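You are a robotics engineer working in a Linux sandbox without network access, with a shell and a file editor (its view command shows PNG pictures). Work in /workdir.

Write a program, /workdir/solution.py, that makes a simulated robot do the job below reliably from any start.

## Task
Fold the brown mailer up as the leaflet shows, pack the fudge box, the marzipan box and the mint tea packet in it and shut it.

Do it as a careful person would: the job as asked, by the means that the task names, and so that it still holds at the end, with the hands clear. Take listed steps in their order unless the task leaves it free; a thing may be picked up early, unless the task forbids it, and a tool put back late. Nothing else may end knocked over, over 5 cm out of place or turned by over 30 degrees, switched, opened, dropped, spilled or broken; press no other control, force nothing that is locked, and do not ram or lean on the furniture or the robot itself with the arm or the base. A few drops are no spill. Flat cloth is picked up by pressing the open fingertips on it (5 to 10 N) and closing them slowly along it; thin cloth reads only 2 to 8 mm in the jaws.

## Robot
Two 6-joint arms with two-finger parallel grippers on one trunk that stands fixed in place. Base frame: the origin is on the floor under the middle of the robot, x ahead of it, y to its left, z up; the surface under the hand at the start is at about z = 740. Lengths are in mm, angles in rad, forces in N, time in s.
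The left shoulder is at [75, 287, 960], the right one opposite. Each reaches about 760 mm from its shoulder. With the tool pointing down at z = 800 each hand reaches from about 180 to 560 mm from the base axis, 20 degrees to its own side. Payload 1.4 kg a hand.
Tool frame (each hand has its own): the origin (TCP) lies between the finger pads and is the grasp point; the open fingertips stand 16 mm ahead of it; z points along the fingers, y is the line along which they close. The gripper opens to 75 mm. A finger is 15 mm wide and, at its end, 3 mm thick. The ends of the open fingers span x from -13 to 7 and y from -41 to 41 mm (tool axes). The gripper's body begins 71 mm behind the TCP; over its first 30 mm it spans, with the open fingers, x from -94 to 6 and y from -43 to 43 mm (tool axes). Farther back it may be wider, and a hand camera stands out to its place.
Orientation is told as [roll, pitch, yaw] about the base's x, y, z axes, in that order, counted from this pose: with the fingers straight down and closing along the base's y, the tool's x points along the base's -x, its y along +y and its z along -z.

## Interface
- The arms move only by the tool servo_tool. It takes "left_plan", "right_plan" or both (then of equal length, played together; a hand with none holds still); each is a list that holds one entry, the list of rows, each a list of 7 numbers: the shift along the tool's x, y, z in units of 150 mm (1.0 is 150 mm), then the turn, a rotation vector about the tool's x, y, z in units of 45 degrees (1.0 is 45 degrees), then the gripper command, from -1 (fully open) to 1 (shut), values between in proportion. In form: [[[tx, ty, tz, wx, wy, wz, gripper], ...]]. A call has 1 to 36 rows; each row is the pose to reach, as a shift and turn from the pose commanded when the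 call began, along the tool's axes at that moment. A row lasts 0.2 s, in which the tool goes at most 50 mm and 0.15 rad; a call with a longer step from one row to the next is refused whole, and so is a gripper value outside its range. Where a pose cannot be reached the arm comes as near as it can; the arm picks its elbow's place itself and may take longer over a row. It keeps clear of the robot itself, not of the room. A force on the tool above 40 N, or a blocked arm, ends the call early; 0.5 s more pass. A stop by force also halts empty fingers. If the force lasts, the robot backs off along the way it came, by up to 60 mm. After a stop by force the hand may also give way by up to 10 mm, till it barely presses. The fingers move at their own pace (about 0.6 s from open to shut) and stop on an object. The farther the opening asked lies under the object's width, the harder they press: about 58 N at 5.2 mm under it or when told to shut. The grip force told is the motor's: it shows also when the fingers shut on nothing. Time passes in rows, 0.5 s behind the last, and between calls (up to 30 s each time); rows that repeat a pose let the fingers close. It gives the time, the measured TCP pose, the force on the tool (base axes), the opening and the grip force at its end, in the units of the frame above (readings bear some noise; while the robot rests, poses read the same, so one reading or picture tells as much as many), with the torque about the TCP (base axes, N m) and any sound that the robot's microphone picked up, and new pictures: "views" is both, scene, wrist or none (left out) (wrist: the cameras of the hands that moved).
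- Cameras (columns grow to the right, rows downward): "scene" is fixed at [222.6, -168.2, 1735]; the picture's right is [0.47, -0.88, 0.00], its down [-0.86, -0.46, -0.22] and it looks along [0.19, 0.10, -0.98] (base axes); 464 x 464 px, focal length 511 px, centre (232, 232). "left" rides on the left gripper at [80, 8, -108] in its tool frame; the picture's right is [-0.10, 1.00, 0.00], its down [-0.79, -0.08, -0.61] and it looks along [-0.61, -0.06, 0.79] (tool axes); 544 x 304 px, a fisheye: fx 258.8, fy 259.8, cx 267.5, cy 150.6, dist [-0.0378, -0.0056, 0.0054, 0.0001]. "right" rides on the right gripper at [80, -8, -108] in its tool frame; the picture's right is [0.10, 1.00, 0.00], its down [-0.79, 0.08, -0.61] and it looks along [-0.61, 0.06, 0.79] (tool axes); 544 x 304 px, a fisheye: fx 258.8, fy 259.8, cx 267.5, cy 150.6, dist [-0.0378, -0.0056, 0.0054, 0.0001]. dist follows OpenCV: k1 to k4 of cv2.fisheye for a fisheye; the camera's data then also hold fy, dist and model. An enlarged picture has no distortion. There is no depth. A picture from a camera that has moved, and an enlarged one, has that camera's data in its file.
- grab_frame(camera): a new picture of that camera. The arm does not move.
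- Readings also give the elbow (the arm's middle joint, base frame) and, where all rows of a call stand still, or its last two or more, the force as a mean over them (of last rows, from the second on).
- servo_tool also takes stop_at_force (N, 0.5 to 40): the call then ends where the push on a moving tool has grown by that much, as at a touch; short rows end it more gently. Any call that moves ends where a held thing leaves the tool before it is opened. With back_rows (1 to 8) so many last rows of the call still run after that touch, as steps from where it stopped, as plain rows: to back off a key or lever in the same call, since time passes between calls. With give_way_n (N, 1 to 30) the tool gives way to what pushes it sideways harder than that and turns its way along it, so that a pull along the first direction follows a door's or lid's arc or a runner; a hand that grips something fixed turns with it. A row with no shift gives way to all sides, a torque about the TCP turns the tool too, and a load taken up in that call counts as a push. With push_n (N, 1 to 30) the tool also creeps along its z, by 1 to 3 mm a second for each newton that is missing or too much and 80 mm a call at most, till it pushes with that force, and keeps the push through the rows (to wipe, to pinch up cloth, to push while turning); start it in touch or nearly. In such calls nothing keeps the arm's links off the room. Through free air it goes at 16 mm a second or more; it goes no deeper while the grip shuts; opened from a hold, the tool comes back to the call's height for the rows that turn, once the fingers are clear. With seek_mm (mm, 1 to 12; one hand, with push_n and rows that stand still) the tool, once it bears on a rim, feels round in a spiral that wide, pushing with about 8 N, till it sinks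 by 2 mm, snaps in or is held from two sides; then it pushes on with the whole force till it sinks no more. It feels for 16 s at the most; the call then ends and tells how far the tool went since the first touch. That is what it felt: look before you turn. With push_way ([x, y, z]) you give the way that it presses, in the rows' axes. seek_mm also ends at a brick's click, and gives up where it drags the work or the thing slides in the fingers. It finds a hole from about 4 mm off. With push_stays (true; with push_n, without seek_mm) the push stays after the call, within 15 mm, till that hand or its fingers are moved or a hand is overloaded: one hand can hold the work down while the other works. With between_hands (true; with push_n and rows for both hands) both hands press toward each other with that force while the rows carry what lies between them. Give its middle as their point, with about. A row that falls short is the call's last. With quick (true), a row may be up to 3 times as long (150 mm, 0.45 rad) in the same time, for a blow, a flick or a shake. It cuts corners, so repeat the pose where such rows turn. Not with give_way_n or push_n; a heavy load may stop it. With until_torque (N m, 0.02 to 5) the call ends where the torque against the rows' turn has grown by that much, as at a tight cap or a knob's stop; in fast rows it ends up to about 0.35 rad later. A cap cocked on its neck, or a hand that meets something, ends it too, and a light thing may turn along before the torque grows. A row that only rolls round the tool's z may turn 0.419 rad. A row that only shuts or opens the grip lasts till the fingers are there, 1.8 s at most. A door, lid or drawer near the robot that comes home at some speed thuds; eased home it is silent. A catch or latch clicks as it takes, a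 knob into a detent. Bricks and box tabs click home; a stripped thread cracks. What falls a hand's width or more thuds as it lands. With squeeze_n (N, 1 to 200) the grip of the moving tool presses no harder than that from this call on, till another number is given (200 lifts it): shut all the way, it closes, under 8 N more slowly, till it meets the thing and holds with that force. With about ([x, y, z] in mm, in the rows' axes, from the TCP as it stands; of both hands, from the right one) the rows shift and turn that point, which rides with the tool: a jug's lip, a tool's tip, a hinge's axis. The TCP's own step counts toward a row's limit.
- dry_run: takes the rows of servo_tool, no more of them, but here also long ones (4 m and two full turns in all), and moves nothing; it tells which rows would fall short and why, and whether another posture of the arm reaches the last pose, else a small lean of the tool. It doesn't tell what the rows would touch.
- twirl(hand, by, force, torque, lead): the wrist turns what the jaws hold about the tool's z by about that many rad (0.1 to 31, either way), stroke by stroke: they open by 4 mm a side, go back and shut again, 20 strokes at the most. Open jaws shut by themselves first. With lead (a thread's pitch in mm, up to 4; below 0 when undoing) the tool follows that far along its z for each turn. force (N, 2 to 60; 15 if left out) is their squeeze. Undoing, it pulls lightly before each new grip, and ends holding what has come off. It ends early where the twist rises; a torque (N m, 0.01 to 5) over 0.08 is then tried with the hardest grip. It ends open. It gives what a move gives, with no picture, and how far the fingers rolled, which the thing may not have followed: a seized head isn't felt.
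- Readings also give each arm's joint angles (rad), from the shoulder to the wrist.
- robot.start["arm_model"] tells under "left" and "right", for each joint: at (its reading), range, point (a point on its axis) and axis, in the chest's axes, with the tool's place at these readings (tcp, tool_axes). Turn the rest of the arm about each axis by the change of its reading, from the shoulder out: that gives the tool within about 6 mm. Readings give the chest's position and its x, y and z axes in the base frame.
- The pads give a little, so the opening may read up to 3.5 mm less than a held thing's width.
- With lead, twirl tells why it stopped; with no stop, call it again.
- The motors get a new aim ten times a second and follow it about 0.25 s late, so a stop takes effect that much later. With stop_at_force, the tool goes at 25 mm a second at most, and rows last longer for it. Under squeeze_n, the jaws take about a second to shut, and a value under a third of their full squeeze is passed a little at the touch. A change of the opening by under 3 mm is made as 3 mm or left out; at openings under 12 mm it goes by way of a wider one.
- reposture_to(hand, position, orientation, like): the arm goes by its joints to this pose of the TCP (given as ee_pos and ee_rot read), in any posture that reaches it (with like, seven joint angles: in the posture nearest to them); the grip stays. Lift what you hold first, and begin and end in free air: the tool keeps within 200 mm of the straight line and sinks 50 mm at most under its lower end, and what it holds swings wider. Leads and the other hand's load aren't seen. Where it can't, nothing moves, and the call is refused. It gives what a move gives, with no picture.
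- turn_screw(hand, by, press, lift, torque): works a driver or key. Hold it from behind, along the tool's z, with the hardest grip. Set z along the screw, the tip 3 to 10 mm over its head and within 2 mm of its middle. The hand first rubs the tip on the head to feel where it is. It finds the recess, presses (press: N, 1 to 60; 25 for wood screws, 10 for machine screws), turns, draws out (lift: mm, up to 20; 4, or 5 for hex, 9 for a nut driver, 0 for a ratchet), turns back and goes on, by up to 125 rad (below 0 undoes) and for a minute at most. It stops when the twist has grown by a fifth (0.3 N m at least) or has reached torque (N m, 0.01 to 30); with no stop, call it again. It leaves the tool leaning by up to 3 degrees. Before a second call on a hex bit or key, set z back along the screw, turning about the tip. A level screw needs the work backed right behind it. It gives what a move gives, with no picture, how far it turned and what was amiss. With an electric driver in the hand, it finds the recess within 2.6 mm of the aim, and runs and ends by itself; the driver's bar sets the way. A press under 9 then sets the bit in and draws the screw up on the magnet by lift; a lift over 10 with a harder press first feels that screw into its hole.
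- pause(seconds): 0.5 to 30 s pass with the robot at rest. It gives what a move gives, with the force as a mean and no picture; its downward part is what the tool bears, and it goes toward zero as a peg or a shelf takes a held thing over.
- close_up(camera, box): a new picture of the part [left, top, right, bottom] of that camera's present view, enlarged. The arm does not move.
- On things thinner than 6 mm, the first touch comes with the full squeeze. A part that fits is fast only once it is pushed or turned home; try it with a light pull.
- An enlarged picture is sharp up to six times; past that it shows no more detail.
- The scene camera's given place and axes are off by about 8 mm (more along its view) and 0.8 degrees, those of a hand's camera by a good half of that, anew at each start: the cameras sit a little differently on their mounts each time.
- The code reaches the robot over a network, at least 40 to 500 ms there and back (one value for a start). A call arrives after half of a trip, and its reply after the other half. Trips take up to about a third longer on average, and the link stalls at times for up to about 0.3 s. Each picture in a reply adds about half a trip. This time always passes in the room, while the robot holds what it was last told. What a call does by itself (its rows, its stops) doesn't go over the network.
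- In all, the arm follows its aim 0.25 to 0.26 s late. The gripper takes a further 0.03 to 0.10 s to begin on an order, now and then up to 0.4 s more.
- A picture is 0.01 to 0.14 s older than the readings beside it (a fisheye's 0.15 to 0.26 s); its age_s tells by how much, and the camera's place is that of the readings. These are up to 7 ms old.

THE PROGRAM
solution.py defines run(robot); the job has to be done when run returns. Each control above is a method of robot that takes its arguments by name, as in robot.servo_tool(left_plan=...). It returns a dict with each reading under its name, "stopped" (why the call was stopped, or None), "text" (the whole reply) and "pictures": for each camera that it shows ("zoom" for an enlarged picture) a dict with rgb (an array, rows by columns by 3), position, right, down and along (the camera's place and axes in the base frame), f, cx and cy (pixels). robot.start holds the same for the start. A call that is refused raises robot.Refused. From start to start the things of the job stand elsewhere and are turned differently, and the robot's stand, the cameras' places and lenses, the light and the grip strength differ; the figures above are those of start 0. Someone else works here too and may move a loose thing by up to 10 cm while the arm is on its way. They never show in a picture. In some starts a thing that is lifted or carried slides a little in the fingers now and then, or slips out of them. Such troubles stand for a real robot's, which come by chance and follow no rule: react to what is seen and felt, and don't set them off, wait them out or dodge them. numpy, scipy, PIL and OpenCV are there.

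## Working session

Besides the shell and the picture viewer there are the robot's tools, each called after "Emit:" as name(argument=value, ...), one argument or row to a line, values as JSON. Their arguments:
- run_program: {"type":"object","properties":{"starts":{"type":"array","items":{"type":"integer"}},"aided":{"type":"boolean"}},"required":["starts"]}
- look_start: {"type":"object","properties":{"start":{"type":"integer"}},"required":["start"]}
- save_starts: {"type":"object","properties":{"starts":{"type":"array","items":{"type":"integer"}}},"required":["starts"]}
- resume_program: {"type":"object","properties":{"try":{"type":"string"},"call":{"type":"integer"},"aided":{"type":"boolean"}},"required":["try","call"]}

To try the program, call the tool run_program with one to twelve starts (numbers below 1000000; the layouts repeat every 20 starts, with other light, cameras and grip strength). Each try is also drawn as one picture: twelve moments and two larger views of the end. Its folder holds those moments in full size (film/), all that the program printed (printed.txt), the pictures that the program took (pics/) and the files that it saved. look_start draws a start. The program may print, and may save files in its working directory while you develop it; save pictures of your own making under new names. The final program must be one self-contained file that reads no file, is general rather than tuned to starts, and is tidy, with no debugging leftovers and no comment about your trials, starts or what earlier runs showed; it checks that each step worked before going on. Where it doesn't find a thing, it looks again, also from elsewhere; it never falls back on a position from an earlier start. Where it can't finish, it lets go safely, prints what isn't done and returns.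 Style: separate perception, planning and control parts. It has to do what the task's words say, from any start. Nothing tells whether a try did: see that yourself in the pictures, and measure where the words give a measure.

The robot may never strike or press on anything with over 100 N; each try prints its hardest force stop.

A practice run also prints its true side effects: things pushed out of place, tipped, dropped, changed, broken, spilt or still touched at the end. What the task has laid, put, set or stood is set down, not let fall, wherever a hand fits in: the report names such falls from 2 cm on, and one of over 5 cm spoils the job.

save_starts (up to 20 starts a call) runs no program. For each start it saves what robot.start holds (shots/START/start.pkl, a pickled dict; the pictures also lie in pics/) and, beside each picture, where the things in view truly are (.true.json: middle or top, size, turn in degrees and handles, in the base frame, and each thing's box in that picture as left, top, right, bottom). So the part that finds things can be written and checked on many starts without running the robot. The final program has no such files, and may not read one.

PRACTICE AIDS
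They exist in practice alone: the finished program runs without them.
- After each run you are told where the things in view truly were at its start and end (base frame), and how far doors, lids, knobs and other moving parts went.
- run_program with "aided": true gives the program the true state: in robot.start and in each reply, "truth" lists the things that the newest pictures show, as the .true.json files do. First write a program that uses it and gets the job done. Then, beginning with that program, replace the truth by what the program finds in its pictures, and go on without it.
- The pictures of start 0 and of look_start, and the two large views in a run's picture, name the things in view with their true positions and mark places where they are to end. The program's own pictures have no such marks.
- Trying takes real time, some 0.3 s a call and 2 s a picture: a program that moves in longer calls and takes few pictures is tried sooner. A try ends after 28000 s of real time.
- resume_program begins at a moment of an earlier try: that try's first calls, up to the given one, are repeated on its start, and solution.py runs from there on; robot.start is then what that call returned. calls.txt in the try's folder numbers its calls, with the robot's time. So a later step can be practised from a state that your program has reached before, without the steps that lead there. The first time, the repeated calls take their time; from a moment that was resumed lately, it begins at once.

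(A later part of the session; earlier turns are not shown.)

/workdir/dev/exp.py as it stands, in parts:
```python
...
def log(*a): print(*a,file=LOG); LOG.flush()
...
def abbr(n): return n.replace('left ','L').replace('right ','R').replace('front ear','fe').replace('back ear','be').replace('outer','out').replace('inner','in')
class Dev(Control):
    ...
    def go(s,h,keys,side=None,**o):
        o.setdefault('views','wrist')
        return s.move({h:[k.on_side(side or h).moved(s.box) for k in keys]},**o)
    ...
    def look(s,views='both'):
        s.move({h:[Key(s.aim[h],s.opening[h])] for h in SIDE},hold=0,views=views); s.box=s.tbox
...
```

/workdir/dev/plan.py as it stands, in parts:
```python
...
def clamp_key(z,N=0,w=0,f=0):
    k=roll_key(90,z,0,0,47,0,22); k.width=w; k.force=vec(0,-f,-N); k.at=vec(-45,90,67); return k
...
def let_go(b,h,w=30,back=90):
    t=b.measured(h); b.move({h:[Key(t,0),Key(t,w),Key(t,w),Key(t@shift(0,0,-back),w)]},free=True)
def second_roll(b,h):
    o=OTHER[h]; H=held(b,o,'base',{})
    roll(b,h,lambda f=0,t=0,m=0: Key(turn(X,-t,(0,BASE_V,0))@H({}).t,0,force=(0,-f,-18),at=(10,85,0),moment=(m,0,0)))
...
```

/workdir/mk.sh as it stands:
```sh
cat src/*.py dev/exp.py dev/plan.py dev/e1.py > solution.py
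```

```bash
cd /workdir && cat dev/exp.py dev/plan.py dev/e1.py dev/lib.py
```

```text
import pickle,glob,traceback,time
np.set_printoptions(precision=1,suppress=True,linewidth=200)
LOG=open('log.txt','w')
def log(*a): print(*a,file=LOG); LOG.flush()
def tname(n):
    n=n.replace('brown mailer ','').replace('outer wall','outer').replace('inner wall','inner').replace('wall top','top').replace('lid wing','wing').replace('tuck flap','flap').replace(' wall','')
    return n
def abbr(n): return n.replace('left ','L').replace('right ','R').replace('front ear','fe').replace('back ear','be').replace('outer','out').replace('inner','in')
class Dev(Control):
    def __init__(s,robot):
        Control.__init__(s,robot); s.ang={}; s.rec=[]; s.states=[]; s.tbox=None; s.items={}; s.truth(robot.start); s.box=s.tbox
        if robot.start['clock']>0.5:
            best=None
            for f in sorted(glob.glob('/workdir/runs/*/state2.pkl'))[::-1][:80]:
                for st in pickle.load(open(f,'rb')):
                    d=abs(st['clock']-robot.start['clock'])*3+sum(np.abs(vec(*robot.start[h+'_ee_pos'])-st[h]).sum() for h in SIDE)
                    if best is None or d<best[0]: best=(d,st,f)
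            if best:
                log('resume',round(best[0],1),best[2][14:18])
                if best[0]<3:
                    st=best[1]; s.aim=dict(st['aim']); s.opening=dict(st['opening']); s.box=st['box']; s.ang={**st['ang'],**s.ang}; s.items={**st['items'],**s.items}
                    if s.tbox is None: s.tbox=st['tbox']
    def truth(s,r):
        o=[]
        for t in r.get('truth',[]):
            if t['name']=='brown mailer':
                s.tbox=on_table(*t['centre'][:2],t['yaw']+90); o.append('M%s%.0f t%s'%(vec(*t['centre']),t['yaw']+90,t['tilt']))
            elif 'now' in t and 'mailer' in t['name']:
                n=tname(t['name']); old=s.ang.get(n,0); s.ang[n]=t['now']
                if abs(t['now']-old)>1.5: o.append('%s=%.0f'%(abbr(n),t['now']))
            elif t['name'] in('fudge box','marzipan box','mint tea packet'): s.items[t['name'].split()[0]]=t
        return ' '.join(sorted(o))
    def save(s):
        r=s.reading; s.states.append(dict(clock=r['clock'],left=vec(*r['left_ee_pos']),right=vec(*r['right_ee_pos']),aim=dict(s.aim),opening=dict(s.opening),box=s.box,tbox=s.tbox,ang=dict(s.ang),items=dict(s.items)))
        pickle.dump(s.states,open('state2.pkl','wb'))
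    def tip(s,h,p=(0,0,16)): return apply(inverse(s.box)@s.measured(h),p)
    def note(s,hands,tag=''):
        r=s.reading; s.rec.append(r); t='#%.1f %s '%(r['clock'],tag); Q=s.box[:3,:3].T
        for h in hands: t+='%s%s r%.0f F%s w%.0f/%.0f '%(h[0].upper(),s.tip(h).round(),np.degrees(np.linalg.norm(rotvec_of(inverse(s.aim[h])@s.measured(h)))),(Q@s.force(h)).round(),s.width(h),r[h+'_finger_force'])
        ex={k[:20]:str(v)[:90] for k,v in r.items() if not k.startswith('stopped') and not any(k.endswith(e) for e in ('so far','stopped','text','clock','_pos','_rot','_force','_torque','_width','angles','_elbow','z of','position','axes','truth','pictures','mean force'))}
        log(t,(r['stopped'] or '').replace('the force on the tool passed its ','')[11:48],s.truth(r),ex or ''); s.save()
    def call(s,rows,**o):
        ok=Control.call(s,rows,**o); s.note(rows)
        if any('out of reach' in k for k in s.reading): raise RuntimeError('short')
        if 'passed its limit' in (s.reading['stopped'] or ''): raise RuntimeError('force')
        return ok
    def go(s,h,keys,side=None,**o):
        o.setdefault('views','wrist')
        return s.move({h:[k.on_side(side or h).moved(s.box) for k in keys]},**o)
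    def pause(s,t): s.reading=s.robot.pause(seconds=t); s.note([])
    def look(s,views='both'):
        s.move({h:[Key(s.aim[h],s.opening[h])] for h in SIDE},hold=0,views=views); s.box=s.tbox
    def park(s,*hs,**o):
        s.move({h:[Key(shift(0,0,max(0,900-s.aim[h][2,3]))@s.aim[h],s.opening[h]),Key(pose(rotation(UP*0.4*SIDE[h])@FINGERS_DOWN,(280,400*SIDE[h],1000)),75)] for h in hs},step=45,free=True,**o)
def run(robot):
    b=Dev(robot)
    try: main(b)
    except Exception: log(traceback.format_exc()[-250:])
    pickle.dump((robot.start,b.rec),open('rec.pkl','wb'))

def ear_grip(width,wall,ear,spin,depth=25,u=88,**load):
    t=tool_pose(vec(u,EAR_V+depth,CARD/2),vec(-sin(spin),-cos(spin),0),-UP)
    return Key(folded('left back ear',{'back':wall,'left back ear':ear})@t,width,**load)
PRESS=lambda n,m=0: dict(force=(0,0,-n),at=(59,75,1.5),moment=(0,-m,0))
class Pinch:
    def __init__(s,crease,outward,closing,toward,length):
        s.H=vec(*crease,CARD); s.D=vec(*outward,0); s.closing=vec(*closing,0); s.toward=vec(*toward,0); s.L=length; s.ax=np.cross(s.D,UP)
    def key(s,width,out,up=0,roll=0,lean=0,a=0,b=0,drag=0):
        t=tool_pose(s.H+s.D*out,-(UP*cos(lean)+s.toward*sin(lean)),s.closing)
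        if lean>=3: t=t@shift(-6 if t[2,0]<0 else 7,0,0)
        t=shift(UP*up)@turn(s.ax,roll,s.H)@t
        return Key(t,width,-(a+b)*UP-drag*s.D,s.H,-b*s.L/1000*s.ax)
def pinch(b,h,P,top,lk,N=25,hold=15,gap=6):
    L=P.L; s0=L+gap-37.5; w=L+4; s1=L-w/2
    b.go(h,[P.key(75,s0,60,-2.5)]); b.go(h,[P.key(75,s0,10,-2.5)],step=20)
    b.go(h,[P.key(75,s0,0,-2.5),P.key(75,s0,-3,-2.5,a=14,b=6)],step=5)
    b.go(h,[P.key(w,s1,-3,-2.5,a=20,b=4,drag=6)],hold=2)
    K=lambda t,w:P.key(w,s1,-3,t-2.5,lk*max(0,t-8),a=N,b=-min(3,t/5))
    b.go(h,[K(4,w),K(8,w-3),K(12,w-3),K(16,w-6)],step=6)
    b.go(h,[K(t,w-9) for t in np.arange(20,top+1,5)],step=6,hold=hold)
    b.go(h,[P.key(75,s1,8,top-7,lk*(top-13)),P.key(75,s1,15,top-17,lk*(top-23))])
EARP=Pinch((92,EAR_V),(0,1),(0,1),(-1,0),54)
def held(b,h,name,ang0,side=None):
    t=inverse(b.box)@b.measured(h)
    if (side or h)=='right': t=MIRROR@t@MIRROR
    t=inverse(folded(name,ang0))@t
    return lambda ang,width=0,**load: Key(folded(name,ang)@t,width,**load)
def finger_cloud(width):
    zs=np.arange(16,-58,-2.); P=[]
    for z in zs:
        x0=np.interp(-z,[-16,17,38,57],[-7,-38,-55,-95]); th=np.interp(-z,[-16,17,38,60],[2.5,7,14,24])
        for x in np.linspace(x0,6,int((6-x0)/3)+2):
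            P+=[(x,s*(width/2+y),z) for s in (1,-1) for y in (0,th)]
    return np.array(P)
def inside(name,P):
    o=PANELS[name].outline; e=np.roll(o,-1,0)-o; e/=np.linalg.norm(e,axis=1)[:,None]
    d=P[:,None,:2]-o
    return (e[:,0]*d[...,1]-e[:,1]*d[...,0]).min(1)
def attitude(yaw=0,near=0,out=0):
    """Fingers down, turned by yaw, then leaning towards the robot and to the left."""
    up=unit(vec(-np.tan(np.radians(near)),np.tan(np.radians(out)),1)); ax=np.cross(UP,up)
    return (rotation(unit(ax)*np.arccos(up[2])) if up[2]<1 else np.eye(3))@rotation(UP*np.radians(yaw))@FINGERS_DOWN
def push(name,angles,spot,R,width=0,gap=0,point=(0,0,16),**load):
    F=folded(name,angles); t=pose(R,apply(F,(*spot,0))-R@vec(*point))
    P=apply(inverse(F)@t,finger_cloud(width)); m=inside(name,P)>0
    return Key(shift(-F[:3,2]*((P[m,2].max() if m.any() else 0)+gap))@t,width,**load)
def ear_path(which,ang,top=155):
    n='left %s ear'%which; out=[]
    for a in (-15,0,25,50,75,100,120,140,top):
        A={**ang,n:a}
        if which=='front': k=push(n,A,(-96,EAR_V+34),attitude(-80,0,30))
        else: k=push(n,A,(93,EAR_V+np.interp(a,[0,90],[44,34])),attitude(np.interp(a,[40,120],[-15,-75]),np.interp(a,[0,50,75,150],[10,42,42,30]),np.interp(a,[50,120],[45,30])))
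        out.append((k,A))
    return out
def chain_path(ang):
    out=[]
    for o,t,i,near,lean,w in ((20,8,7,10,45,0),(32,13,11,15,40,0),(45,18,15,20,30,0),(58,23,20,28,20,20),(70,28,25,30,10,55),(82,34,30,32,0,58),(90,42,38,32,0,58),(87,55,50,32,0,56),(87,70,65,32,0,45),(90,80,80,32,0,25)):
        A={**ang,'left outer':o,'left top':t,'left inner':i}
        R=attitude(0,near,lean); out.append((Key(pose(R,apply(folded('left inner',A),(-5,INNER_V+38,0))-R@vec(4,-w/2-(2.5 if o+t+i<170 else 1),16)),w),A))
    return out
def slide(b,h,goal,N=12):
    K=lambda z,**l: Key(tool_pose(vec(0,0,z),-UP,Y),75,**l)
    b.go(h,[K(70)]); b.go(h,[K(12)],step=20); b.go(h,[K(3),K(2,force=(0,0,-N))],step=5)
    t=inverse(b.box)@b.measured(h); d=goal[:3,3]-b.box[:3,3]; f=unit(d)*N*.5
    b.move({h:[Key(blend(b.box,goal,s)@t,75,f-N*UP) for s in (0.05,1)]},step=12,views='wrist')
    b.box=goal; b.go(h,[K(3),K(70)]); b.box=b.tbox
def side_grip(b,h,sp):
    E=lambda w,a,d=25,up=0: ear_grip(w,0,a,sp,d,90).moved(shift(0,0,up))
    b.go(h,[E(46,42,up=60).moved(shift(0,35,0)),E(46,42,up=8).moved(shift(0,40,0))])
    b.go(h,[E(46,42,up=7)],step=12)
    b.go(h,[E(30,42,up=3),E(15,42,28),E(0,42,30)],hold=3); b.box=b.tbox
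def fold_back_ear(b,h,sp=-15):
    n='left back ear'
    pinch(b,h,EARP,40,0.8); b.box=b.tbox; side_grip(b,h,sp)
    H=held(b,h,n,{n:42}); K=lambda a,N,M,w=0: H({n:a},w,force=(0,0,-N),at=(90,EAR_V,0),moment=(M,0,0))
    b.go(h,[K(60,5,.03),K(90,8,.06),K(120,8,.1),K(140,8,.12)],hold=25)
    b.go(h,[K(110,6,.04),K(84,3,0)]); b.go(h,[K(84,0,0,30),K(84,0,0,30).moved(shift(0,0,70))]); b.box=b.tbox
def raise_back(b,h,away=8,near=44,N=14):
    n='left back ear'; t0=b.ang.get('back',0); a=b.ang[h+' back ear']; end=min(92,t0+away+near)
    def E(w,back=0):
        k=ear_grip(w,t0,a,t0+away,depth=32,u=92); k.t=k.t@shift(0,0,-back); return k
    b.go(h,[E(30,90),E(30,50)],views='none'); b.go(h,[E(30)],step=12,views='none'); b.go(h,[E(0)],hold=4); b.box=b.tbox
    H=held(b,h,n,{'back':t0,n:a}); K=lambda t,N,M,w=0,at=(59,80,1.5): H({'back':t,n:88},w,force=(0,0,-N),at=at,moment=(0,-M,0))
    M=lambda t:min(.55,.012*(t-t0))
    b.go(h,[K(t0,10,0)]+[K(t,N,M(t)) for t in np.arange(t0+15,end-5,15)]+[K(end,N,M(end))],hold=2)
    def free():
        r=.62*(end-12); b.go(h,[K((end+r)/2,10,.2),K(r,5,0)],views='none'); k=K(r,0,0,30); b.go(h,[k,k,Key(k.t@shift(0,0,-60),30)]); b.box=b.tbox
    return K,free,end
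FRONTP=Pinch((-BASE_U,50),(-1,0),(1,0),(0,1),62)
def front_grip(width,wall,spin,depth=30,v=50,**load):
    t=tool_pose(vec(-BASE_U-depth,v,CARD/2),vec(cos(spin),-sin(spin),0),UP)
    return Key(folded('front',{'front':wall})@t,width,**load)
def press_key(u,v,z,N=0,out=28,near=0,w=60):
    R=attitude(-90,near,out); return Key(pose(R,vec(u,v,CARD+z)-R@vec(6,0,16)),w,force=(0,0,-N),at=(u,v,CARD))
def press(b,h,u,v,N=25,**k):
    b.go(h,[press_key(u,v+30,120,**k),press_key(u,v,25,**k)],views='none',step=40,free=True)
    for z in (-2,-6,-10):
        b.go(h,[press_key(u,v,z,4,**k)],step=6,views='none')
        if b.force(h)[2]>9: break
    z=b.tip(h,(6,0,16))[2]-CARD-0.12*(N-b.force(h)[2])
    b.go(h,[press_key(u,v,z,N,**k)],step=4,views='none')
def unpress(b,h,u,v,**k): b.go(h,[press_key(u,v,5,**k),press_key(u,v+10,50,**k),press_key(u,v+60,130,**k)],views='none')
def stroke_key(name,A,edge,R,depth,width,push=0,T=0,outer=1,corner=None):
    """Pad of the outer finger against a panel's edge or face."""
    F=folded(name,A); E=apply(F,(*edge,0)); along=F[:3,:3]@PANELS[name].outward; n=F[:3,2]
    tip=E+depth*(R[:,2] if R[:,2]@n<0 else -along)
    cx=(6 if R[2,0]<0 else -7) if corner is None else corner
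    return Key(pose(R,tip-R@vec(cx,outer*width/2,16)),width,force=-push*along+T*n,at=tip)
def lift_edge(b,h,name,edge,R,w,push,outer=1):
    D=PANELS[name].outward; K=lambda o,z,f=(0,0,0): Key(stroke_key(name,{},edge,R,0,w,outer=outer).moved(shift(D*o+UP*z)).t,w,force=f,at=(*edge,0))
    b.go(h,[K(30,120),K(9,30)],step=40); b.go(h,[K(9,10),K(9,-1,-4*UP)],step=5)
    k=K(0,0); pt=apply(inverse(k.t),(*edge,0)); m=lambda: b.tip(h,pt*vec(1,SIDE[h],1))*vec(1,SIDE[h],1)
    z0=m()[2]+0.12*(b.force(h)[2]-3)
    b.go(h,[K(3,z0,-5*UP),K(0,z0,-push*D-7*UP)],step=6)
    off=D*((m()-vec(*edge,0))@D)+z0*UP; log('offset',off); return shift(off)
def ear_stroke():
    n='left back ear'; out=[]
    for a,lean,d,p,T in ((0,9,0,11,0),(4,9,0,11,.5),(8,9,0,11,1),(12,10,0,11,1),(16,12,0,11,1),(20,15,0,11,1.5),(25,20,0,10,1.5),(30,25,0,9,1.5),(37,30,3,6,2),(45,33,10,3,2),(55,33,15,1,2),(70,28,16,0,2),(90,22,16,0,2.5),(110,18,16,0,3),(130,15,16,0,3),(148,15,16,0,3.5)):
        out.append(stroke_key(n,{n:a},(86,144),attitude(np.interp(a,[10,45],[12,0]),10,lean),d,40,p,T))
    return out
def ear_sweep(a0):
    n='left back ear'; out=[]; d0=(54*sin(a0)-3)/cos(30)
    for a,lean,d,p,T in ((a0,30,d0,0,0),(a0+5,30,d0,3,.5),(37,32,d0,4,1.5),(50,33,d0,3,2),(62,30,14,1,2),(75,26,15,0,2),(90,22,16,0,2.5),(110,18,16,0,3),(130,15,16,0,3),(148,15,16,0,3.5)):
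        out.append(stroke_key(n,{n:a},(86,144),attitude(0,10,lean),d,40,p,T))
    return out
def front_sweep(a0,v=60):
    out=[]; d0=62*sin(a0)-4
    for a,near,d,p,T in ((a0,10,d0,0,0),(a0+5,10,d0,4,1),(40,12,d0,5,2.5),(52,12,d0,4,3),(65,12,15,2,3.5),(78,10,15,0,4.5),(92,5,15,0,5),(110,0,15,0,6),(130,0,15,0,7),(150,0,15,0,8)):
        out.append(stroke_key('front',{'front':a},(FRONT_EDGE_U,v),attitude(-90,near,np.interp(a,[30,90],[15,28])),d,32,p,T,outer=-1))
    return out
def wall_grip(width,wall,v=25,depth=28,spin=28,**load):
    t=tool_pose(vec(-BASE_U-depth,v,CARD/2),vec(cos(spin),-sin(spin),0),UP)
    return Key(folded('front',{'front':wall})@t,width,**load)
def hold_front(b,h,N=25,du=0):
    a=b.ang['front']; up=lambda k,d: Key(k.t@shift(0,0,-d),k.width)
    b.go(h,[up(wall_grip(36,a),130),up(wall_grip(36,a),55)],step=40,views='none'); b.go(h,[wall_grip(36,a)],step=15,views='none'); b.go(h,[wall_grip(0,a)],hold=4); b.box=b.tbox
    H=held(b,h,'front',{'front':a}); b.box=b.box@shift(du,0,0); b.go(h,[H({'front':a}).moved(shift(0,0,4)),H({'front':85},force=(0,0,-N),at=(-59,25,0))],step=5,hold=2); b.box=b.tbox
    return lambda: b.go(h,[H({'front':a}),H({'front':a},36),H({'front':a},36),up(H({'front':a},36),60),up(H({'front':a},36),130)],views='none')
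def front_ear_path(top=138):
    n='left front ear'; out=[]
    for a in (-18,0,25,50,75,100,115,128,top):
        A={'front':85,n:a}; k=push(n,A,(-86,EAR_V+46),attitude(-90,0,np.interp(a,[25,120],[20,42]))); k.force=folded(n,A)[:3,2]*np.interp(a,[0,150],[0,4]); out.append(k)
    return out
def down(b,h): return list(b.aim[h][:3,:3].T@-UP)
def back_stroke(b,h,away=6,near=46,N=18):
    n='left back ear'; a=b.ang[h+' back ear']; t0=b.ang.get('back',0); end=min(93,t0+away+near)
    def E(w,back=0):
        k=ear_grip(w,t0,a,min(t0+away,44),depth=33,u=78+t0*.15); k.t=k.t@shift(0,0,-back); return k
    b.go(h,[E(30,90),E(30,50)],views='none'); b.go(h,[E(30)],step=12,views='none'); b.go(h,[E(0)],hold=4); b.box=b.tbox
    H=held(b,h,n,{'back':t0,n:a})
    K=lambda t,up=0,w=0,N=3: H({'back':t,n:88},w,force=(0,0,-N),at=(59,85,0),moment=(0,-.009*(t-t0),0)).moved(shift(0,0,up))
    if t0<30: b.go(h,[K(t,6) for t in np.linspace(t0,36,3)])
    t1=max(t0,36); b.go(h,[K(t1+3,0,N=N)],step=4)
    b.go(h,[K(t,N=N) for t in np.linspace(t1+6,end,5)],step=4,hold=2,push_n=N,push_way=down(b,h)); b.pause(5)
    return K,end
def back_free(b,h,K,end):
    r=.62*(end-12)+8; k=K(r,1,30); b.go(h,[K((r+end)/2,N=10),K(r,1),k,k,k,Key(k.t@shift(0,0,-60),30)]); b.box=b.tbox
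def fold_front(b,h):
    o=OTHER[h]; b.park(o)
    pinch(b,h,Pinch((-BASE_U,35),(-1,0),(1,0),(0,1),62),48,0.6,N=20); b.box=b.tbox
    K=front_sweep(b.ang['front'],45); hk=dict(w=36,out=22,near=5)
    b.go(h,[K[0].moved(shift(-15,20,70))])
    press(b,o,24,42,N=27,**hk)
    b.go(h,[K[0].moved(shift(-15,0,25))],views='none'); b.go(h,[K[0].moved(shift(-14,0,0)),K[0]],step=6)
    for k in K[-3:]: k.force=k.force*1.6
    for i,j in ((1,4),(4,7)): b.go(h,K[i:j],step=10)
    b.go(h,K[7:],step=10,hold=25)
    b.go(h,[K[-3],K[-5],K[-6].moved(shift(-5,0,0)),K[-6].moved(shift(0,40,70))]); unpress(b,o,24,42,**hk); b.box=b.tbox
def fold_front_ear(b,h):
    o=OTHER[h]; b.park(h)
    free=hold_front(b,o,du=365-b.box[0,3]); K=front_ear_path(); z=K[0].t[:3,2]
    b.go(h,[K[0].moved(shift(-130*z)),K[0]],step=30,views='none')
    b.go(h,K[1:6],step=12); b.go(h,K[6:],step=12,hold=25)
    b.go(h,[K[-3],K[-4].moved(shift(0,10,0)),K[-4].moved(shift(0,40,70))],step=15); free()
def tipped(t): return turn(Y,t,(BASE_U,0,0))
def tip_back(b,h):
    a=b.ang['back']; R=attitude(0,22,0)
    K=lambda t,gap=0: Key(pose(R,apply(folded('back',{'back':t}),(160,40,CARD+gap))-R@vec(0,0,16)),0)
    b.go(h,[K(a,30).moved(shift(-20,0,60)),K(a,15)],free=True,views='none'); b.go(h,[K(t) for t in np.linspace(a,6,4)],step=10); b.go(h,[K(6).moved(shift(0,0,130))],free=True)
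def take_front(b,h,top=143,v=35,spin=20):
    t=b.ang['back']; G=lambda tilt,a,w,back=0,M=0: Key(tipped(tilt)@wall_grip(w,a,v,32,spin).t@shift(0,0,-back),w)
    b.go(h,[G(t,0,45,130),G(t,0,45,60)],free=True,views='none'); b.go(h,[G(t,0,45)],step=15,views='none'); b.go(h,[G(t,0,0)],hold=4)
    def K(tilt,a,M,N=None):
        k=G(tilt,a,0); k.at=apply(tipped(tilt),(-59,v,0)); k.force=-UP*(M/0.118 if N is None else N); k.moment=Y*M; return k
    b.go(h,[K(t*.66,25,.2),K(t*.33,48,.35),K(3,72,.5)],step=15)
    near=shift(300-b.box[0,3],0,0); far=shift(365-b.box[0,3],0,0)
    b.go(h,[K(2,100,.6),K(2,118,.7).moved(near),K(0,130,.75).moved(near),K(0,top,.85).moved(near)],hold=28)
    b.go(h,[K(1,120,.5).moved(near),K(2,105,.3).moved(far),K(1,86,0,0).moved(far)]); b.box=b.tbox
    k=Key(inverse(b.box)@b.measured(h),36); b.go(h,[k,k,Key(k.t@shift(0,0,-70),36)],free=True); b.box=b.tbox
def hold_back(b,h,near=40,N=24):
    n='left back ear'; a=b.ang[h+' back ear']; t0=b.ang['back']
    def E(w,back=0):
        k=ear_grip(w,t0,a,44,depth=33,u=87); k.t=k.t@shift(0,0,-back); return k
    b.go(h,[E(30,90),E(30,50)],views='none',free=True); b.go(h,[E(30)],step=12,views='none'); b.go(h,[E(0)],hold=4); b.box=b.tbox
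    H=held(b,h,n,{'back':t0,n:a}); pad=vec(-4,0,5); top=44+near
    def K(t,N,M):
        p=apply(H({'back':t,n:90}).t,pad); R=H({'back':min(t,top),n:90}).t[:3,:3]
        return Key(pose(R,p-R@pad),0,force=(0,0,-N),at=p,moment=(0,-M,0))
    b.go(h,[K(t0+5,8,.05),K(65,14,.1),K(top,18,.1)],step=6)
    b.go(h,[K(90,N,0)],squeeze_n=22,hold=3); b.go(h,[K(90,N,0)],squeeze_n=200,hold=3); b.box=b.tbox
def tilt_holder(b,h,deg):
    s=SIDE[h]; M=b.box@turn(X,-s*deg,(0,s*BASE_V,0))@inverse(b.box)
    return Key(M@b.aim[h],0)
def under_key(v,z,lean=40,u=0,w=0):
    R=attitude(0,5,lean); return Key(pose(R,vec(u,v,z)-R@TIP),w)
def leaning(near,out): return rotation(-X*np.radians(out))@rotation(-Y*np.radians(near))@FINGERS_DOWN
def roll_key(v,z,out,w,near=30,push=0,u=0):
    R=leaning(near,out); return Key(pose(R,vec(u,v,z)-R@vec(0,w/2,16)),w,force=(0,-push,0),at=(u,v,z))
ROLL=[(212,22,50,0,8,0),(196,48,48,0,12,1),(182,60,48,15,20,2),(160,55,48,42,28,3),(132,50,48,55,30,5),(112,47,48,55,30,7),(95,46,48,55,30,10),
      (95,45,35,52,30,10),(95,42,20,50,30,8),(95,36,8,46,30,5),(95,30,0,38,30,2),(95,27,0,26,30,0),(95,27,0,0,30,0)]
def straddle_key(z,out,w,near=30,u=0,v=96,extra=1.5):
    R=leaning(near,out); A=vec(u,v,z); B=A-R[:,1]*w; r=(B-vec(0,88,66))[1:]; d=np.hypot(*r); fold=np.degrees(np.arctan2(-r[0],r[1]))%360
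    FB=(280+1.2*fold)/max(d,20)*vec(0,-cos(fold),-sin(fold)); Mout=np.cross(B-vec(0,93,0),FB)[0]
    at=A if out>3 else vec(u,v,62); FA=vec(0,-max(0,(480-Mout)/at[2]+extra),0)
    return Key(pose(R,A-R@vec(0,w/2,16)),w,force=FA+FB,at=at,moment=np.cross(B-at,FB)/1000)
def roll_path():
    return [roll_key(*r) for r in ((212,22,50,0,8,0,30),(196,48,48,0,12,1,30),(182,62,48,15,20,2,25),(160,62,48,46,28,3,15),(135,56,48,60,32,4,10),(114,52,48,60,34,5,8))]+\
      [straddle_key(*r) for r in ((48,48,58,36,8),(50,35,46,38,10),(52,18,35,41,12),(48,6,29,44,14),(36,0,25,47,18),(22,0,23,47,22))]
def clamp_key(z,N=0,w=0,f=0):
    k=roll_key(90,z,0,0,47,0,22); k.width=w; k.force=vec(0,-f,-N); k.at=vec(-45,90,67); return k
def roll(b,h,K):
    o=OTHER[h]
    b.go(h,[roll_key(260,120,50,0,8,0,30),roll_key(245,22,50,0,8,0,30)],free=True,views='none')
    b.go(o,[K(0,9)])
    R=roll_path()
    b.go(h,R[:1],step=12)
    b.go(o,[K(4,0,.9)])
    b.go(h,R[1:6],step=12)
    b.go(h,R[6:10],step=10); b.go(h,R[10:],step=10)
    b.go(h,[clamp_key(22,w=16,f=5),clamp_key(22,f=3)],hold=5)
    b.go(h,[clamp_key(22)],hold=3,squeeze_n=12)
    for z,N in ((16,8),(13,16),(12,22),(11,27),(9,30)):
        b.go(h,[clamp_key(z,N)],step=4,hold=2)
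        if 'heard' in b.reading: break
    b.go(h,[clamp_key(17)],squeeze_n=200,hold=3); b.box=b.tbox
def let_go(b,h,w=30,back=90):
    t=b.measured(h); b.move({h:[Key(t,0),Key(t,w),Key(t,w),Key(t@shift(0,0,-back),w)]},free=True)
def second_roll(b,h):
    o=OTHER[h]; H=held(b,o,'base',{})
    roll(b,h,lambda f=0,t=0,m=0: Key(turn(X,-t,(0,BASE_V,0))@H({}).t,0,force=(0,-f,-18),at=(10,85,0),moment=(m,0,0)))
def first_roll(b,h):
    o=OTHER[h]; n='left back ear'
    H=held(b,o,n,{'back':92.3,n:89}); K=lambda f=0,t=0,m=0: Key(turn(X,-t,(0,BASE_V,0))@H({'back':86,n:89}).t,0,force=(0,-f,-20),at=(59,85,0),moment=(m,-.6,0))
    roll(b,h,K)
def main(b):
    b.look(); o='left'; n='left back ear'
    H=held(b,o,n,{'back':92.3,n:89}); K=lambda f=0,t=0,m=0: Key(turn(X,-t,(0,BASE_V,0))@H({'back':86,n:89}).t,0,force=(0,-f,-20),at=(59,85,0),moment=(m,-.6,0))
    log(apply(inverse(b.box)@b.aim[o],TIP))
    for t in (0,3,6,9,12): b.go(o,[K(0,t)]); log(apply(inverse(b.box)@b.aim[o],TIP))
import sys,glob,pickle,os
for f in sorted(glob.glob('/workdir/src/*.py')): exec(compile(open(f).read(),f,'exec'),globals())
np.set_printoptions(precision=2,suppress=True,linewidth=200)
START=pickle.load(open('/workdir/shots/5/start.pkl','rb'))
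ARMS={h:Arm(START,h) for h in SIDE}
exec(compile(open('/workdir/dev/plan.py').read(),'plan.py','exec'),globals())
def margin(h,keys,box,side=None):
    m=9
    for k in keys:
        k=k.on_side(side or h).moved(box); a=ARMS[h]
        m=min(m,a.solve(k.t)[1],a.solve(a.loaded(k.t,k.force,k.at,k.moment))[1])
        P=apply(k.t,hand_corners(k.width)); pts=a.forward(a.solve(k.t)[0])[1]
        P=np.vstack([P,pts[3:5]]); r=np.r_[np.zeros(len(P)-2),59,49]
        g=np.hypot(np.maximum(P[:,0]-TRUNK_FRONT,0),np.maximum(P[:,2]-TRUNK_TOP,0))-r
        if g.min()<5: m=min(m,-0.99)
    return m
def rmap(jobs,xs=range(280,401,20),ys=(-60,0,60,120),rs=(-20,0,20)):
    print('x\\y,rot',*['%d,%d'%(y,r) for r in rs for y in ys])
    for x in xs: print(x,*[('| ' if y==ys[0] else '')+'%3d'%np.clip(100*min(margin(j[0],j[1],on_table(x,y,r),*j[2:]) for j in jobs),-99,99) for r in rs for y in ys])
def low(keys): return [int(apply(k.t,hand_corners(k.width))[hand_corners(0)[:,2]<10,2].min()) for k in keys]
def box_cloud(lo,hi):
    g=np.stack(np.meshgrid(*[np.linspace(a,b,int((b-a)/6)+2) for a,b in zip(lo,hi)]),-1).reshape(-1,3)
    return g[((g==lo)|(g==hi)).any(1)]
BODY=np.vstack([box_cloud((-100,-45,-110),(6,45,-71)),box_cloud((70,-28,-142),(100,28,-108)),box_cloud((-80,-35,-200),(-8,35,-110))])
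def clear(k,ang,lim=12):
    P=apply(k.t,np.vstack([finger_cloud(k.width),BODY])); o={'table':P[:,2].min()}
    for n in PANELS:
        Q=apply(inverse(folded(n,ang)),P); o[n]=np.hypot(np.maximum(-inside(n,Q),0),np.maximum(abs(Q[:,2]-1.5)-1.5,0)).min()
    return {n.replace('left ','L').replace('right ','R'):int(d) for n,d in o.items() if d<lim}
from scipy.spatial import cKDTree
def gap(k1,k2):
    P,Q=[apply(k.t,np.vstack([finger_cloud(k.width),BODY])) for k in (k1,k2)]
    return int(cKDTree(P).query(Q)[0].min())
```

View /workdir/start0/pics/000_scene.png

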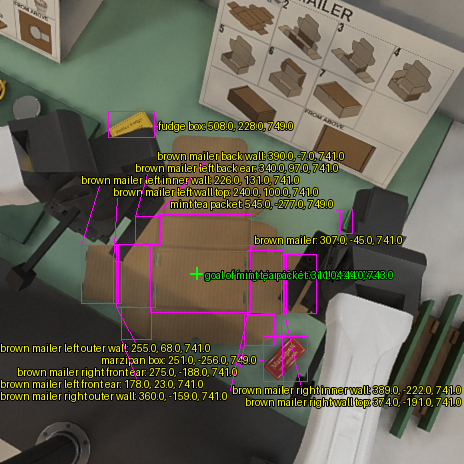

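```bash
cd /workdir && cat tmp/v.py; ./lg 068 170 | tail -45; ls runs | tail -5; ls runs/073*
```

```text
import sys,glob,pickle,numpy as np,cv2
# v.py [run] cams scale cols idx...   (film = last film frame)
a=sys.argv[1:]; d=sorted(glob.glob('/workdir/runs/'+(a[0] if a[0]!='-' else '')+'*'))[-1]; sc=float(a[2]); cols=int(a[3])
ims=[]
for c in a[1].split(','):
    fs=sorted(glob.glob(d+'/film/*.png')) if c=='film' else sorted(glob.glob(d+'/pics/*_'+c+'.png'))
    for i in (a[4:] or ['-1']):
        if -len(fs)<=int(i)<len(fs):
            im=cv2.imread(fs[int(i)]); im=im[:,120:520] if c=='film' else im
            cv2.putText(im,fs[int(i)].split('/')[-1][:-4],(3,14),0,.5,(0,255,255)); ims.append(cv2.resize(im,None,fx=sc,fy=sc,interpolation=cv2.INTER_AREA if sc<1 else cv2.INTER_CUBIC))
rows=[ims[i:i+cols] for i in range(0,len(ims),cols)]
W=max(sum(i.shape[1] for i in r) for r in rows); out=[]
for r in rows:
    H=max(i.shape[0] for i in r); o=np.zeros((H,W,3),np.uint8); x=0
    for i in r: o[:i.shape[0],x:x+i.shape[1]]=i; x+=i.shape[1]
    out.append(o)
cv2.imwrite('/workdir/tmp/a.png',np.vstack(out))
89 L[-54 62 93] r1 F[0 -1 -3] w36/0 M[360 31 742]-8 t0 front=83
90 L[-65 65 93] r1 F[0 -1 -4] w36/0 R[-18 -437 243] r1 F[0 0 -0] w75/0 M[360 31 742]-8 t0
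91 L[-127 354 243] r1 F[-5 -2 -2] w75/0 M[360 31 742]-8 t0
92 R[-69 -52 80] r0 F[-1 -5 0] w36/0 M[360 31 742]-8 t0
93 R[-63 -26 32] r1 F[-2 -5 2] w36/0 M[360 31 742]-8 t0
94 R[-62 -25 31] r0 F[-1 -5 2] w2/52 M[363 31 742]-8 t0 front=81
95 R[-70 -35 27] r9 F[-2 -2 25] w2/52 M[363 27 742]-9 t0
96 L[-88 130 26] r1 F[1 0 2] w0/40 M[363 28 742]-9 t0
97 L[-22 90 31] r2 F[-6 2 1] w0/40 Lfe=97 M[363 28 742]-9 t0
98 L[-38 59 28] r1 F[1 2 -2] w0/40 Lfe=147 M[363 28 742]-9 t0
99 L[-18 122 102] r1 F[-1 0 -3] w0/40 Lfe=85 M[363 28 742]-9 t0
100 R[-76 -83 146] r1 F[-1 2 -4] w36/0 M[363 28 741]-8 t0
101 R[-12 -432 243] r2 F[-4 0 -2] w75/0 M[363 28 741]-8 t0
102 L[-75 49 76] r1 F[0 0 2] w36/0 M[363 28 741]-8 t0
103 L[-67 25 28] r1 F[-3 3 2] w36/0 M[363 28 741]-8 t0
104 L[-65 23 28] r1 F[0 1 1] w2/52 M[361 27 742]-9 t0
105 L[-68 28 24] r7 F[-3 2 23] w2/53 M[361 27 742]-9 t0 front=85
106 R[-89 -129 29] r1 F[0 -2 3] w0/41 M[361 27 742]-9 t0
107 R[-19 -88 35] r2 F[-2 -1 3] w0/40 M[361 27 742]-9 t0 Rfe=104
108 R[-33 -58 34] r1 F[-1 -2 3] w0/40 M[361 27 742]-9 t0 Rfe=145
109 R[-14 -124 106] r0 F[0 1 -4] w0/40 M[361 27 742]-9 t0 Rfe=84
110 L[-78 85 139] r1 F[0 -1 -3] w36/0 M[361 26 741]-9 t0 front=82
111 R[-13 -432 243] r1 F[-4 1 -3] w75/0 M[361 26 741]-9 t0
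112 L[-79 85 139] r1 F[0 -1 -3] w36/0 R[-13 -432 244] r1 F[-5 1 -3] w75/0 M[361 26 741]-9 t0
113 L[72 93 93] r1 F[-9 2 0] w30/0 M[361 26 741]-9 t0
114 L[60 91 43] r1 F[3 0 0] w30/0 M[361 26 741]-9 t0
115 L[60 91 43] r1 F[5 -1 2] w2/52 M[361 26 742]-9 t0
116 L[27 89 26] r9 F[0 -1 16] w2/52 Lbe=90 M[360 27 742]-9 t0 back=84
117 L[18 90 19] r12 F[2 -1 20] w2/23 M[360 27 741]-9 t0 back=92
118 L[18 90 19] r12 F[-1 1 16] w2/52 M[360 27 741]-9 t0
119 L[19 89 19] r12 F[-1 0 17] w2/52 R[-12 -432 244] r1 F[-3 0 -1] w75/0 M[360 27 741]-9 t0
120 R[26 -246 21] r1 F[1 -2 3] w0/40 M[360 27 741]-9 t0
121 L[23 95 22] r11 F[-4 0 21] w2/52 Lout=8 M[360 28 754]-9 t8 back=87
122 R[28 -210 23] r1 F[0 -1 -1] w0/40 M[360 28 754]-9 t8
123 L[23 88 22] r10 F[-4 4 22] w2/52 Lout=1 M[360 27 742]-9 t0 Rin=5 Rout=11 Rtop=6
124 R[-1 -88 78] r2 F[-3 -5 4] w60/0 Lbe=91 M[358 29 742]-11 t0 Rbe=90 Rfe=90 Rin=13 Rout=90 Rtop=24
125 R[-3 -77 66] r3 F[0 -2 3] w57/0 M[358 29 741]-11 t0 Rtop=47
126 R[-4 -80 57] r5 F[2 0 0] w46/2 M[358 29 741]-11 t0 Rin=18 Rtop=65
127 R[-9 -83 50] r6 F[1 -1 4] w36/2 M[358 29 741]-11 t0 Rin=41 Rtop=75
128 R[-9 -80 44] r1 F[-1 -5 6] w29/1 M[358 29 741]-11 t0 Rin=51 Rtop=84
129 R[-8 -79 35] r10 F[-5 -14 9] w24/6 M[358 29 741]-11 t0 Rin=64 Rtop=90
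130 R[0 -68 34] r20 F[-10 -16 25] w18/20 Lbe=94 M[366 40 741]-11 t0 Rbe=94 Rin=76 Rtop=87
131 R[2 -80 30] r3 F[-9 -2 27] w15/52 M[366 40 741]-11 t0 Rbe=90 Rfe=90 Rin=87 Rtop=80
132 M[366 40 741]-11 t0
133 L[29 97 22] r12 F[3 7 15] w2/52 R[2 -80 30] r3 F[-9 -3 27] w15/49 M[366 40 741]-11 t0
069_start5
070_start5
071_start5
072_start5
073_start5
calls.txt
film
film.png
log.txt
pics
printed.txt
rec.pkl
solution.py
state2.pkl
```

```bash
cd /workdir && ./lg 073 200; ./lg 071 200 | head -20; ./lg 070 170; cat runs/073*/printed.txt | tail -5; tail -8 runs/073*/calls.txt
```

```text
resume 0.7 068_
120 L[19 89 19] r12 F[0 1 17] w2/52 R[-12 -432 244] r1 F[-1 0 0] w75/0 M[360 27 741]-9 t0 [-29.7 105.6 -5.5]
121 L[26 90 22] r11 F[-3 0 21] w2/52 M[361 27 742]-10 t0 back=87 [-20.9 103.1 2.3]
122 L[25 92 22] r11 F[-1 -2 19] w2/52 Lout=2 M[362 27 745]-10 t2 [-22.4 106.4 1.6]
123 L[-7 105 5] r4 F[0 -1 7] w5/0 Lbe=84 Lout=0 M[342 39 741]0 t0 back=58 lid=0 [-23.6 109.4 0.7]
124 L[-8 106 4] r4 F[4 -3 4] w1/52 Lbe=81 M[340 39 742]0 t0 back=49 [-24.6 112.3 -0.4]
125 L[-9 107 4] r4 F[3 -2 7] w1/52 Lbe=79 M[340 39 742]0 t0 [-25.1 114.8 -1.6]
resume 0.7 068_
120 L[19 89 19] r12 F[1 1 16] w2/52 R[-12 -432 244] r1 F[-2 0 -1] w75/0 M[360 27 741]-9 t0
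121 R[28 -246 21] r1 F[0 -2 3] w0/40 M[360 27 741]-9 t0
122 L[-7 108 4] r4 F[5 0 3] w2/52 Lbe=80 M[348 41 741]2 t0 back=47
123 R[27 -211 22] r1 F[3 -1 -4] w0/40 M[346 41 742]2 t0
124 L[-11 95 5] r3 F[-3 3 6] w2/52 Lbe=91 M[323 40 741]-10 t0
125 R[3 -84 82] r1 F[0 -3 3] w60/0 M[322 40 741]-11 t0
126 R[-7 -79 36] r1 F[1 0 2] w29/0 M[321 41 741]-11 t0
127 R[13 -88 17] r1 F[-1 0 3] w22/0 M[321 41 741]-11 t0
128 R[17 -86 17] r3 F[0 5 0] w2/52 M[323 41 742]-10 t0
129 R[17 -87 17] r2 F[1 5 0] w3/14 M[323 41 742]-10 t0
130 R[18 -87 15] r2 F[-6 -1 12] w3/13 M[323 40 742]-10 t0
131 R[19 -88 12] r5 F[-8 0 16] w3/14 M[323 40 742]-10 t0
132 R[19 -89 9] r7 F[-5 2 17] w3/13 M[323 40 742]-10 t0
133 R[19 -89 7] r8 F[-4 1 17] w3/14 M[323 40 742]-10 t0
134 R[18 -91 4] r9 F[-3 4 18] w3/13 M[323 40 742]-10 t0
135 R[19 -86 14] r1 F[-1 2 1] w2/52 Lbe=93 M[322 41 744]-11 t2
136 L[-10 85 86] r1 F[2 0 -4] w30/0 Lbe=86 M[322 36 744]-11 t1
137 L[-11 86 86] r1 F[1 0 -4] w30/0 R[62 -96 14] r1 F[1 1 0] w2/52 M[322 37 744]-11 t2
138 L[27 246 21] r1 F[0 0 2] w0/35 M[323 37 744]-11 t2
resume 0.5 069_
141 L[22 82 23] r12 F[2 5 15] w2/52 R[1 -96 17] r1 F[-5 -2 15] w9/48 M[365 38 741]-11 t0
142 R[2 -94 18] r1 F[1 5 3] w9/48 M[365 38 741]-11 t0
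143 R[2 -94 18] r1 F[1 5 1] w9/14 M[365 38 741]-11 t0
144 R[15 -95 13] r4 F[-9 -2 15] w9/10 Lbe=92 M[367 35 741]-10 t0 Rin=103 Rtop=77
145 R[15 -96 13] r4 F[-11 -6 17] w9/10 M[367 35 741]-9 t0 Rin=101 Rtop=79
146 R[16 -96 13] r0 F[-3 0 11] w10/10 row 9 (right hand): limit at 42 N (th M[368 35 741]-9 t0 Rin=99 Rtop=82 {'heard': 'click, click'} ^^^^^^^^^^^^^^^ File "solution.py"
118 319.9 s servo_tool
119 320.7 s servo_tool
120 321.6 s servo_tool
121 322.6 s servo_tool
122 323.6 s servo_tool
123 324.6 s servo_tool
124 325.6 s servo_tool
125 326.6 s servo_tool
```

```bash
cd /workdir && cat > dev/e1.py <<'E'
def main(b):
    b.go('right',[clamp_key(17)],squeeze_n=200,hold=3); b.look()
    let_go(b,'left'); b.look()
    second_roll(b,'left'); b.look()
    let_go(b,'left'); let_go(b,'right'); b.look(); log({abbr(k):round(v) for k,v in b.ang.items()})
E
sh mk.sh
```

```text
(no output)
```

Emit:
resume_program(
  try="070_start5",
  call=146,
  aided=true,
)

```text
start 5: the program ran to its end; ended at 403 s after 20 calls; force stops 1, the hardest at 42 N; side effects: none; picture: runs/074_start5/film.png
truly, at the start (base frame, mm): brown mailer middle [386.0, 24.0, 741.0], turned -97.0 degrees; fudge box middle [598.0, 234.0, 749.0], turned -13.0 degrees; brown mailer inside top [390.0, 23.0, 743.0], turned -97.0 degrees; marzipan box middle [415.0, -254.0, 749.0], turned -15.0 degrees; mint tea packet middle [544.0, -218.0, 749.0], turned 103.0 degrees; waste strainer middle [361.0, 481.0, 765.0], turned -90.0 degrees; waste bowl middle [361.0, 571.0, 780.0], turned -90.0 degrees; brown mailer right inner wall middle [362.0, -169.0, 741.0], turned to 0.0 degrees (shut 90.0, open 0.0); brown mailer right front ear middle [283.0, -80.0, 741.0], turned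 to -0.0 degrees (shut 90.0, open 0.0); brown mailer right wall top middle [366.0, -135.0, 741.0], turned to 0.0 degrees (shut 90.0, open 0.0); brown mailer right outer wall middle [370.0, -100.0, 741.0], turned to -0.0 degrees (shut 90.0, open 0.0); thumb screw middle [451.0, 481.0, 779.0], turned -90.0 degrees; brown mailer right back ear middle [460.0, -103.0, 741.0], turned to 0.0 degrees (shut 90.0, open 0.0); waste gasket middle [451.0, 571.0, 765.0], turned -90.0 degrees; brown mailer front wall middle [297.0, 35.0, 741.0], turned to 0.0 degrees (shut 90.0, open 0.0); long slat middle [461.0, -353.0, 770.0], turned -180.0 degrees
truly, at the end (base frame, mm): brown mailer middle [379.0, 28.0, 741.0], turned -105.0 degrees; fudge box middle [598.0, 234.0, 749.0], turned -13.0 degrees; brown mailer inside top [383.0, 27.0, 743.0], turned -105.0 degrees; marzipan box middle [415.0, -254.0, 749.0], turned -15.0 degrees; mint tea packet middle [544.0, -218.0, 749.0], turned 103.0 degrees; brown mailer right front ear middle [324.0, -50.0, 772.0], turned to 89.5 degrees (shut 90.0, open 0.0); brown mailer right wall top middle [356.0, -59.0, 805.0], turned to 81.8 degrees (shut 90.0, open 0.0); brown mailer left front ear middle [369.0, 124.0, 772.0], turned to 89.5 degrees (shut 90.0, open 0.0); brown mailer left wall top middle [402.0, 116.0, 805.0], turned to 80.3 degrees (shut 90.0, open 0.0); brown mailer right inner wall middle [357.0, -55.0, 774.0], turned to 97.5 degrees (shut 90.0, open 0.0); brown mailer right outer wall middle [355.0, -62.0, 773.0], turned to 89.6 degrees (shut 90.0, open 0.0); brown mailer left inner wall middle [401.0, 112.0, 775.0], turned to 99.0 degrees (shut 90.0, open 0.0); brown mailer left outer wall middle [402.0, 119.0, 773.0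], turned to 89.6 degrees (shut 90.0, open 0.0); brown mailer front wall middle [321.0, 43.0, 773.0], turned to 89.0 degrees (shut 90.0, open 0.0); brown mailer right lid wing middle [412.0, -89.0, 863.0], turned to 0.3 degrees (shut 90.0, open 0.0); brown mailer left lid wing middle [465.0, 115.0, 863.0], turned to -0.7 degrees (shut 90.0, open 0.0)
truly, parts that move: brown mailer right inner wall turns from 90 (shut) to 0 (open) degrees: 0 at the start, 0 to 113.1 on the way, 97.5 at the end; brown mailer right front ear turns from 90 (shut) to 0 (open) degrees: -0 at the start, -0 to 90 on the way, 89.5 at the end; brown mailer right wall top turns from 90 (shut) to 0 (open) degrees: 0 at the start, 0 to 82.5 on the way, 81.8 at the end; brown mailer right outer wall turns from 90 (shut) to 0 (open) degrees: -0 at the start, -0 to 90.4 on the way, 89.6 at the end; brown mailer right back ear turns from 90 (shut) to 0 (open) degrees: 0 at the start, 0 to 90 on the way, 89.9 at the end; brown mailer front wall turns from 90 (shut) to 0 (open) degrees: 0 at the start, 0 to 89 on the way, 89 at the end; brown mailer left back ear turns from 90 (shut) to 0 (open) degrees: 94 at the start, 86.2 to 94 on the way, 89.5 at the end; brown mailer left front ear turns from 90 (shut) to 0 (open) degrees: 85.2 at the start, 85.2 to 90.1 on the way, 89.5 at the end
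```

```bash
cd /workdir && ./lg "" 190
```

```text
resume 0.3 070_
147 R[20 -93 14] r1 F[-6 -5 1] w9/52 M[372 36 742]-9 t0
148 L[31 85 27] r1 F[2 4 2] w2/52 R[20 -93 14] r1 F[-5 -3 1] w9/52 M[372 36 742]-9 t1
149 L[-26 79 98] r2 F[4 -1 -1] w30/0 Lbe=86 M[375 36 742]-10 t0
150 L[-26 79 98] r1 F[4 -2 -2] w30/0 R[11 -93 14] r1 F[-1 -1 0] w9/52 M[375 36 742]-10 t0
151 L[24 249 21] r2 F[0 0 2] w0/38 M[376 36 742]-10 t0
152 R[10 -105 10] r11 F[-6 0 18] w9/52 M[380 27 751]-11 t6
153 L[26 212 17] r2 F[6 4 -4] w0/38 M[380 27 751]-11 t6
154 R[8 -99 10] r9 F[1 -8 21] w9/52 Lin=3 Lout=7 Ltop=4 M[380 29 741]-11 t0 Rtop=82
155 L[1 86 75] r2 F[3 5 -2] w60/0 Lbe=90 Lfe=90 Lin=12 Lout=90 Ltop=25 M[380 29 741]-11 t0
156 L[-8 74 34] r3 F[1 0 4] w27/1 Lin=51 Ltop=99 M[380 29 741]-12 t0
157 L[8 77 15] r3 F[-22 1 30] w26/20 Lin=66 Ltop=96 M[384 27 741]-13 t0
158 L[12 84 16] r4 F[-7 -3 15] w9/49 Lin=108 Ltop=72 M[384 27 742]-14 t0
159 L[12 84 16] r4 F[-11 0 12] w9/12 M[384 27 742]-14 t0
160 L[15 84 12] r2 F[-8 -1 18] w9/14 Lin=105 Ltop=75 M[384 27 741]-14 t0
161 L[15 84 9] r5 F[-8 1 29] w9/14 Lin=100 Ltop=80 M[384 27 742]-14 t0 {'heard': 'click, click'}
162 L[17 83 12] r3 F[-2 -2 -0] w9/52 M[384 27 741]-14 t0
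163 L[1 91 12] r3 F[-2 -3 -1] w9/52 R[5 -94 10] r11 F[3 -2 19] w9/52 M[384 27 741]-14 t0
164 L[-60 86 76] r1 F[4 -1 -4] w30/0 M[384 27 742]-13 t0
165 R[-57 -93 69] r1 F[0 0 -3] w30/0 M[379 28 741]-15 t0 front=89
166 L[-60 86 75] r1 F[4 -1 -2] w30/0 R[-57 -94 69] r1 F[1 0 -3] w30/0 M[379 28 741]-15 t0 {'Rin': 98, 'Rfe': 90, 'Rtop': 82, 'Rout': 90, 'Rbe': 90, 'front': 89, 'Lin': 99, 'back': 89, 'Lout'
```

```bash
cd /workdir && python3 tmp/v.py - film,left,right,scene 1 2; ./lg "" 400 | tail -1
```

```text
166 L[-60 86 75] r1 F[4 -1 -2] w30/0 R[-57 -94 69] r1 F[1 0 -3] w30/0 M[379 28 741]-15 t0 {'Rin': 98, 'Rfe': 90, 'Rtop': 82, 'Rout': 90, 'Rbe': 90, 'front': 89, 'Lin': 99, 'back': 89, 'Lout': 90, 'Lbe': 90, 'Lfe': 90, 'Ltop': 80, 'lid': -1, 'Rwing': 0, 'Lwing': -1, 'flap': 0}
```

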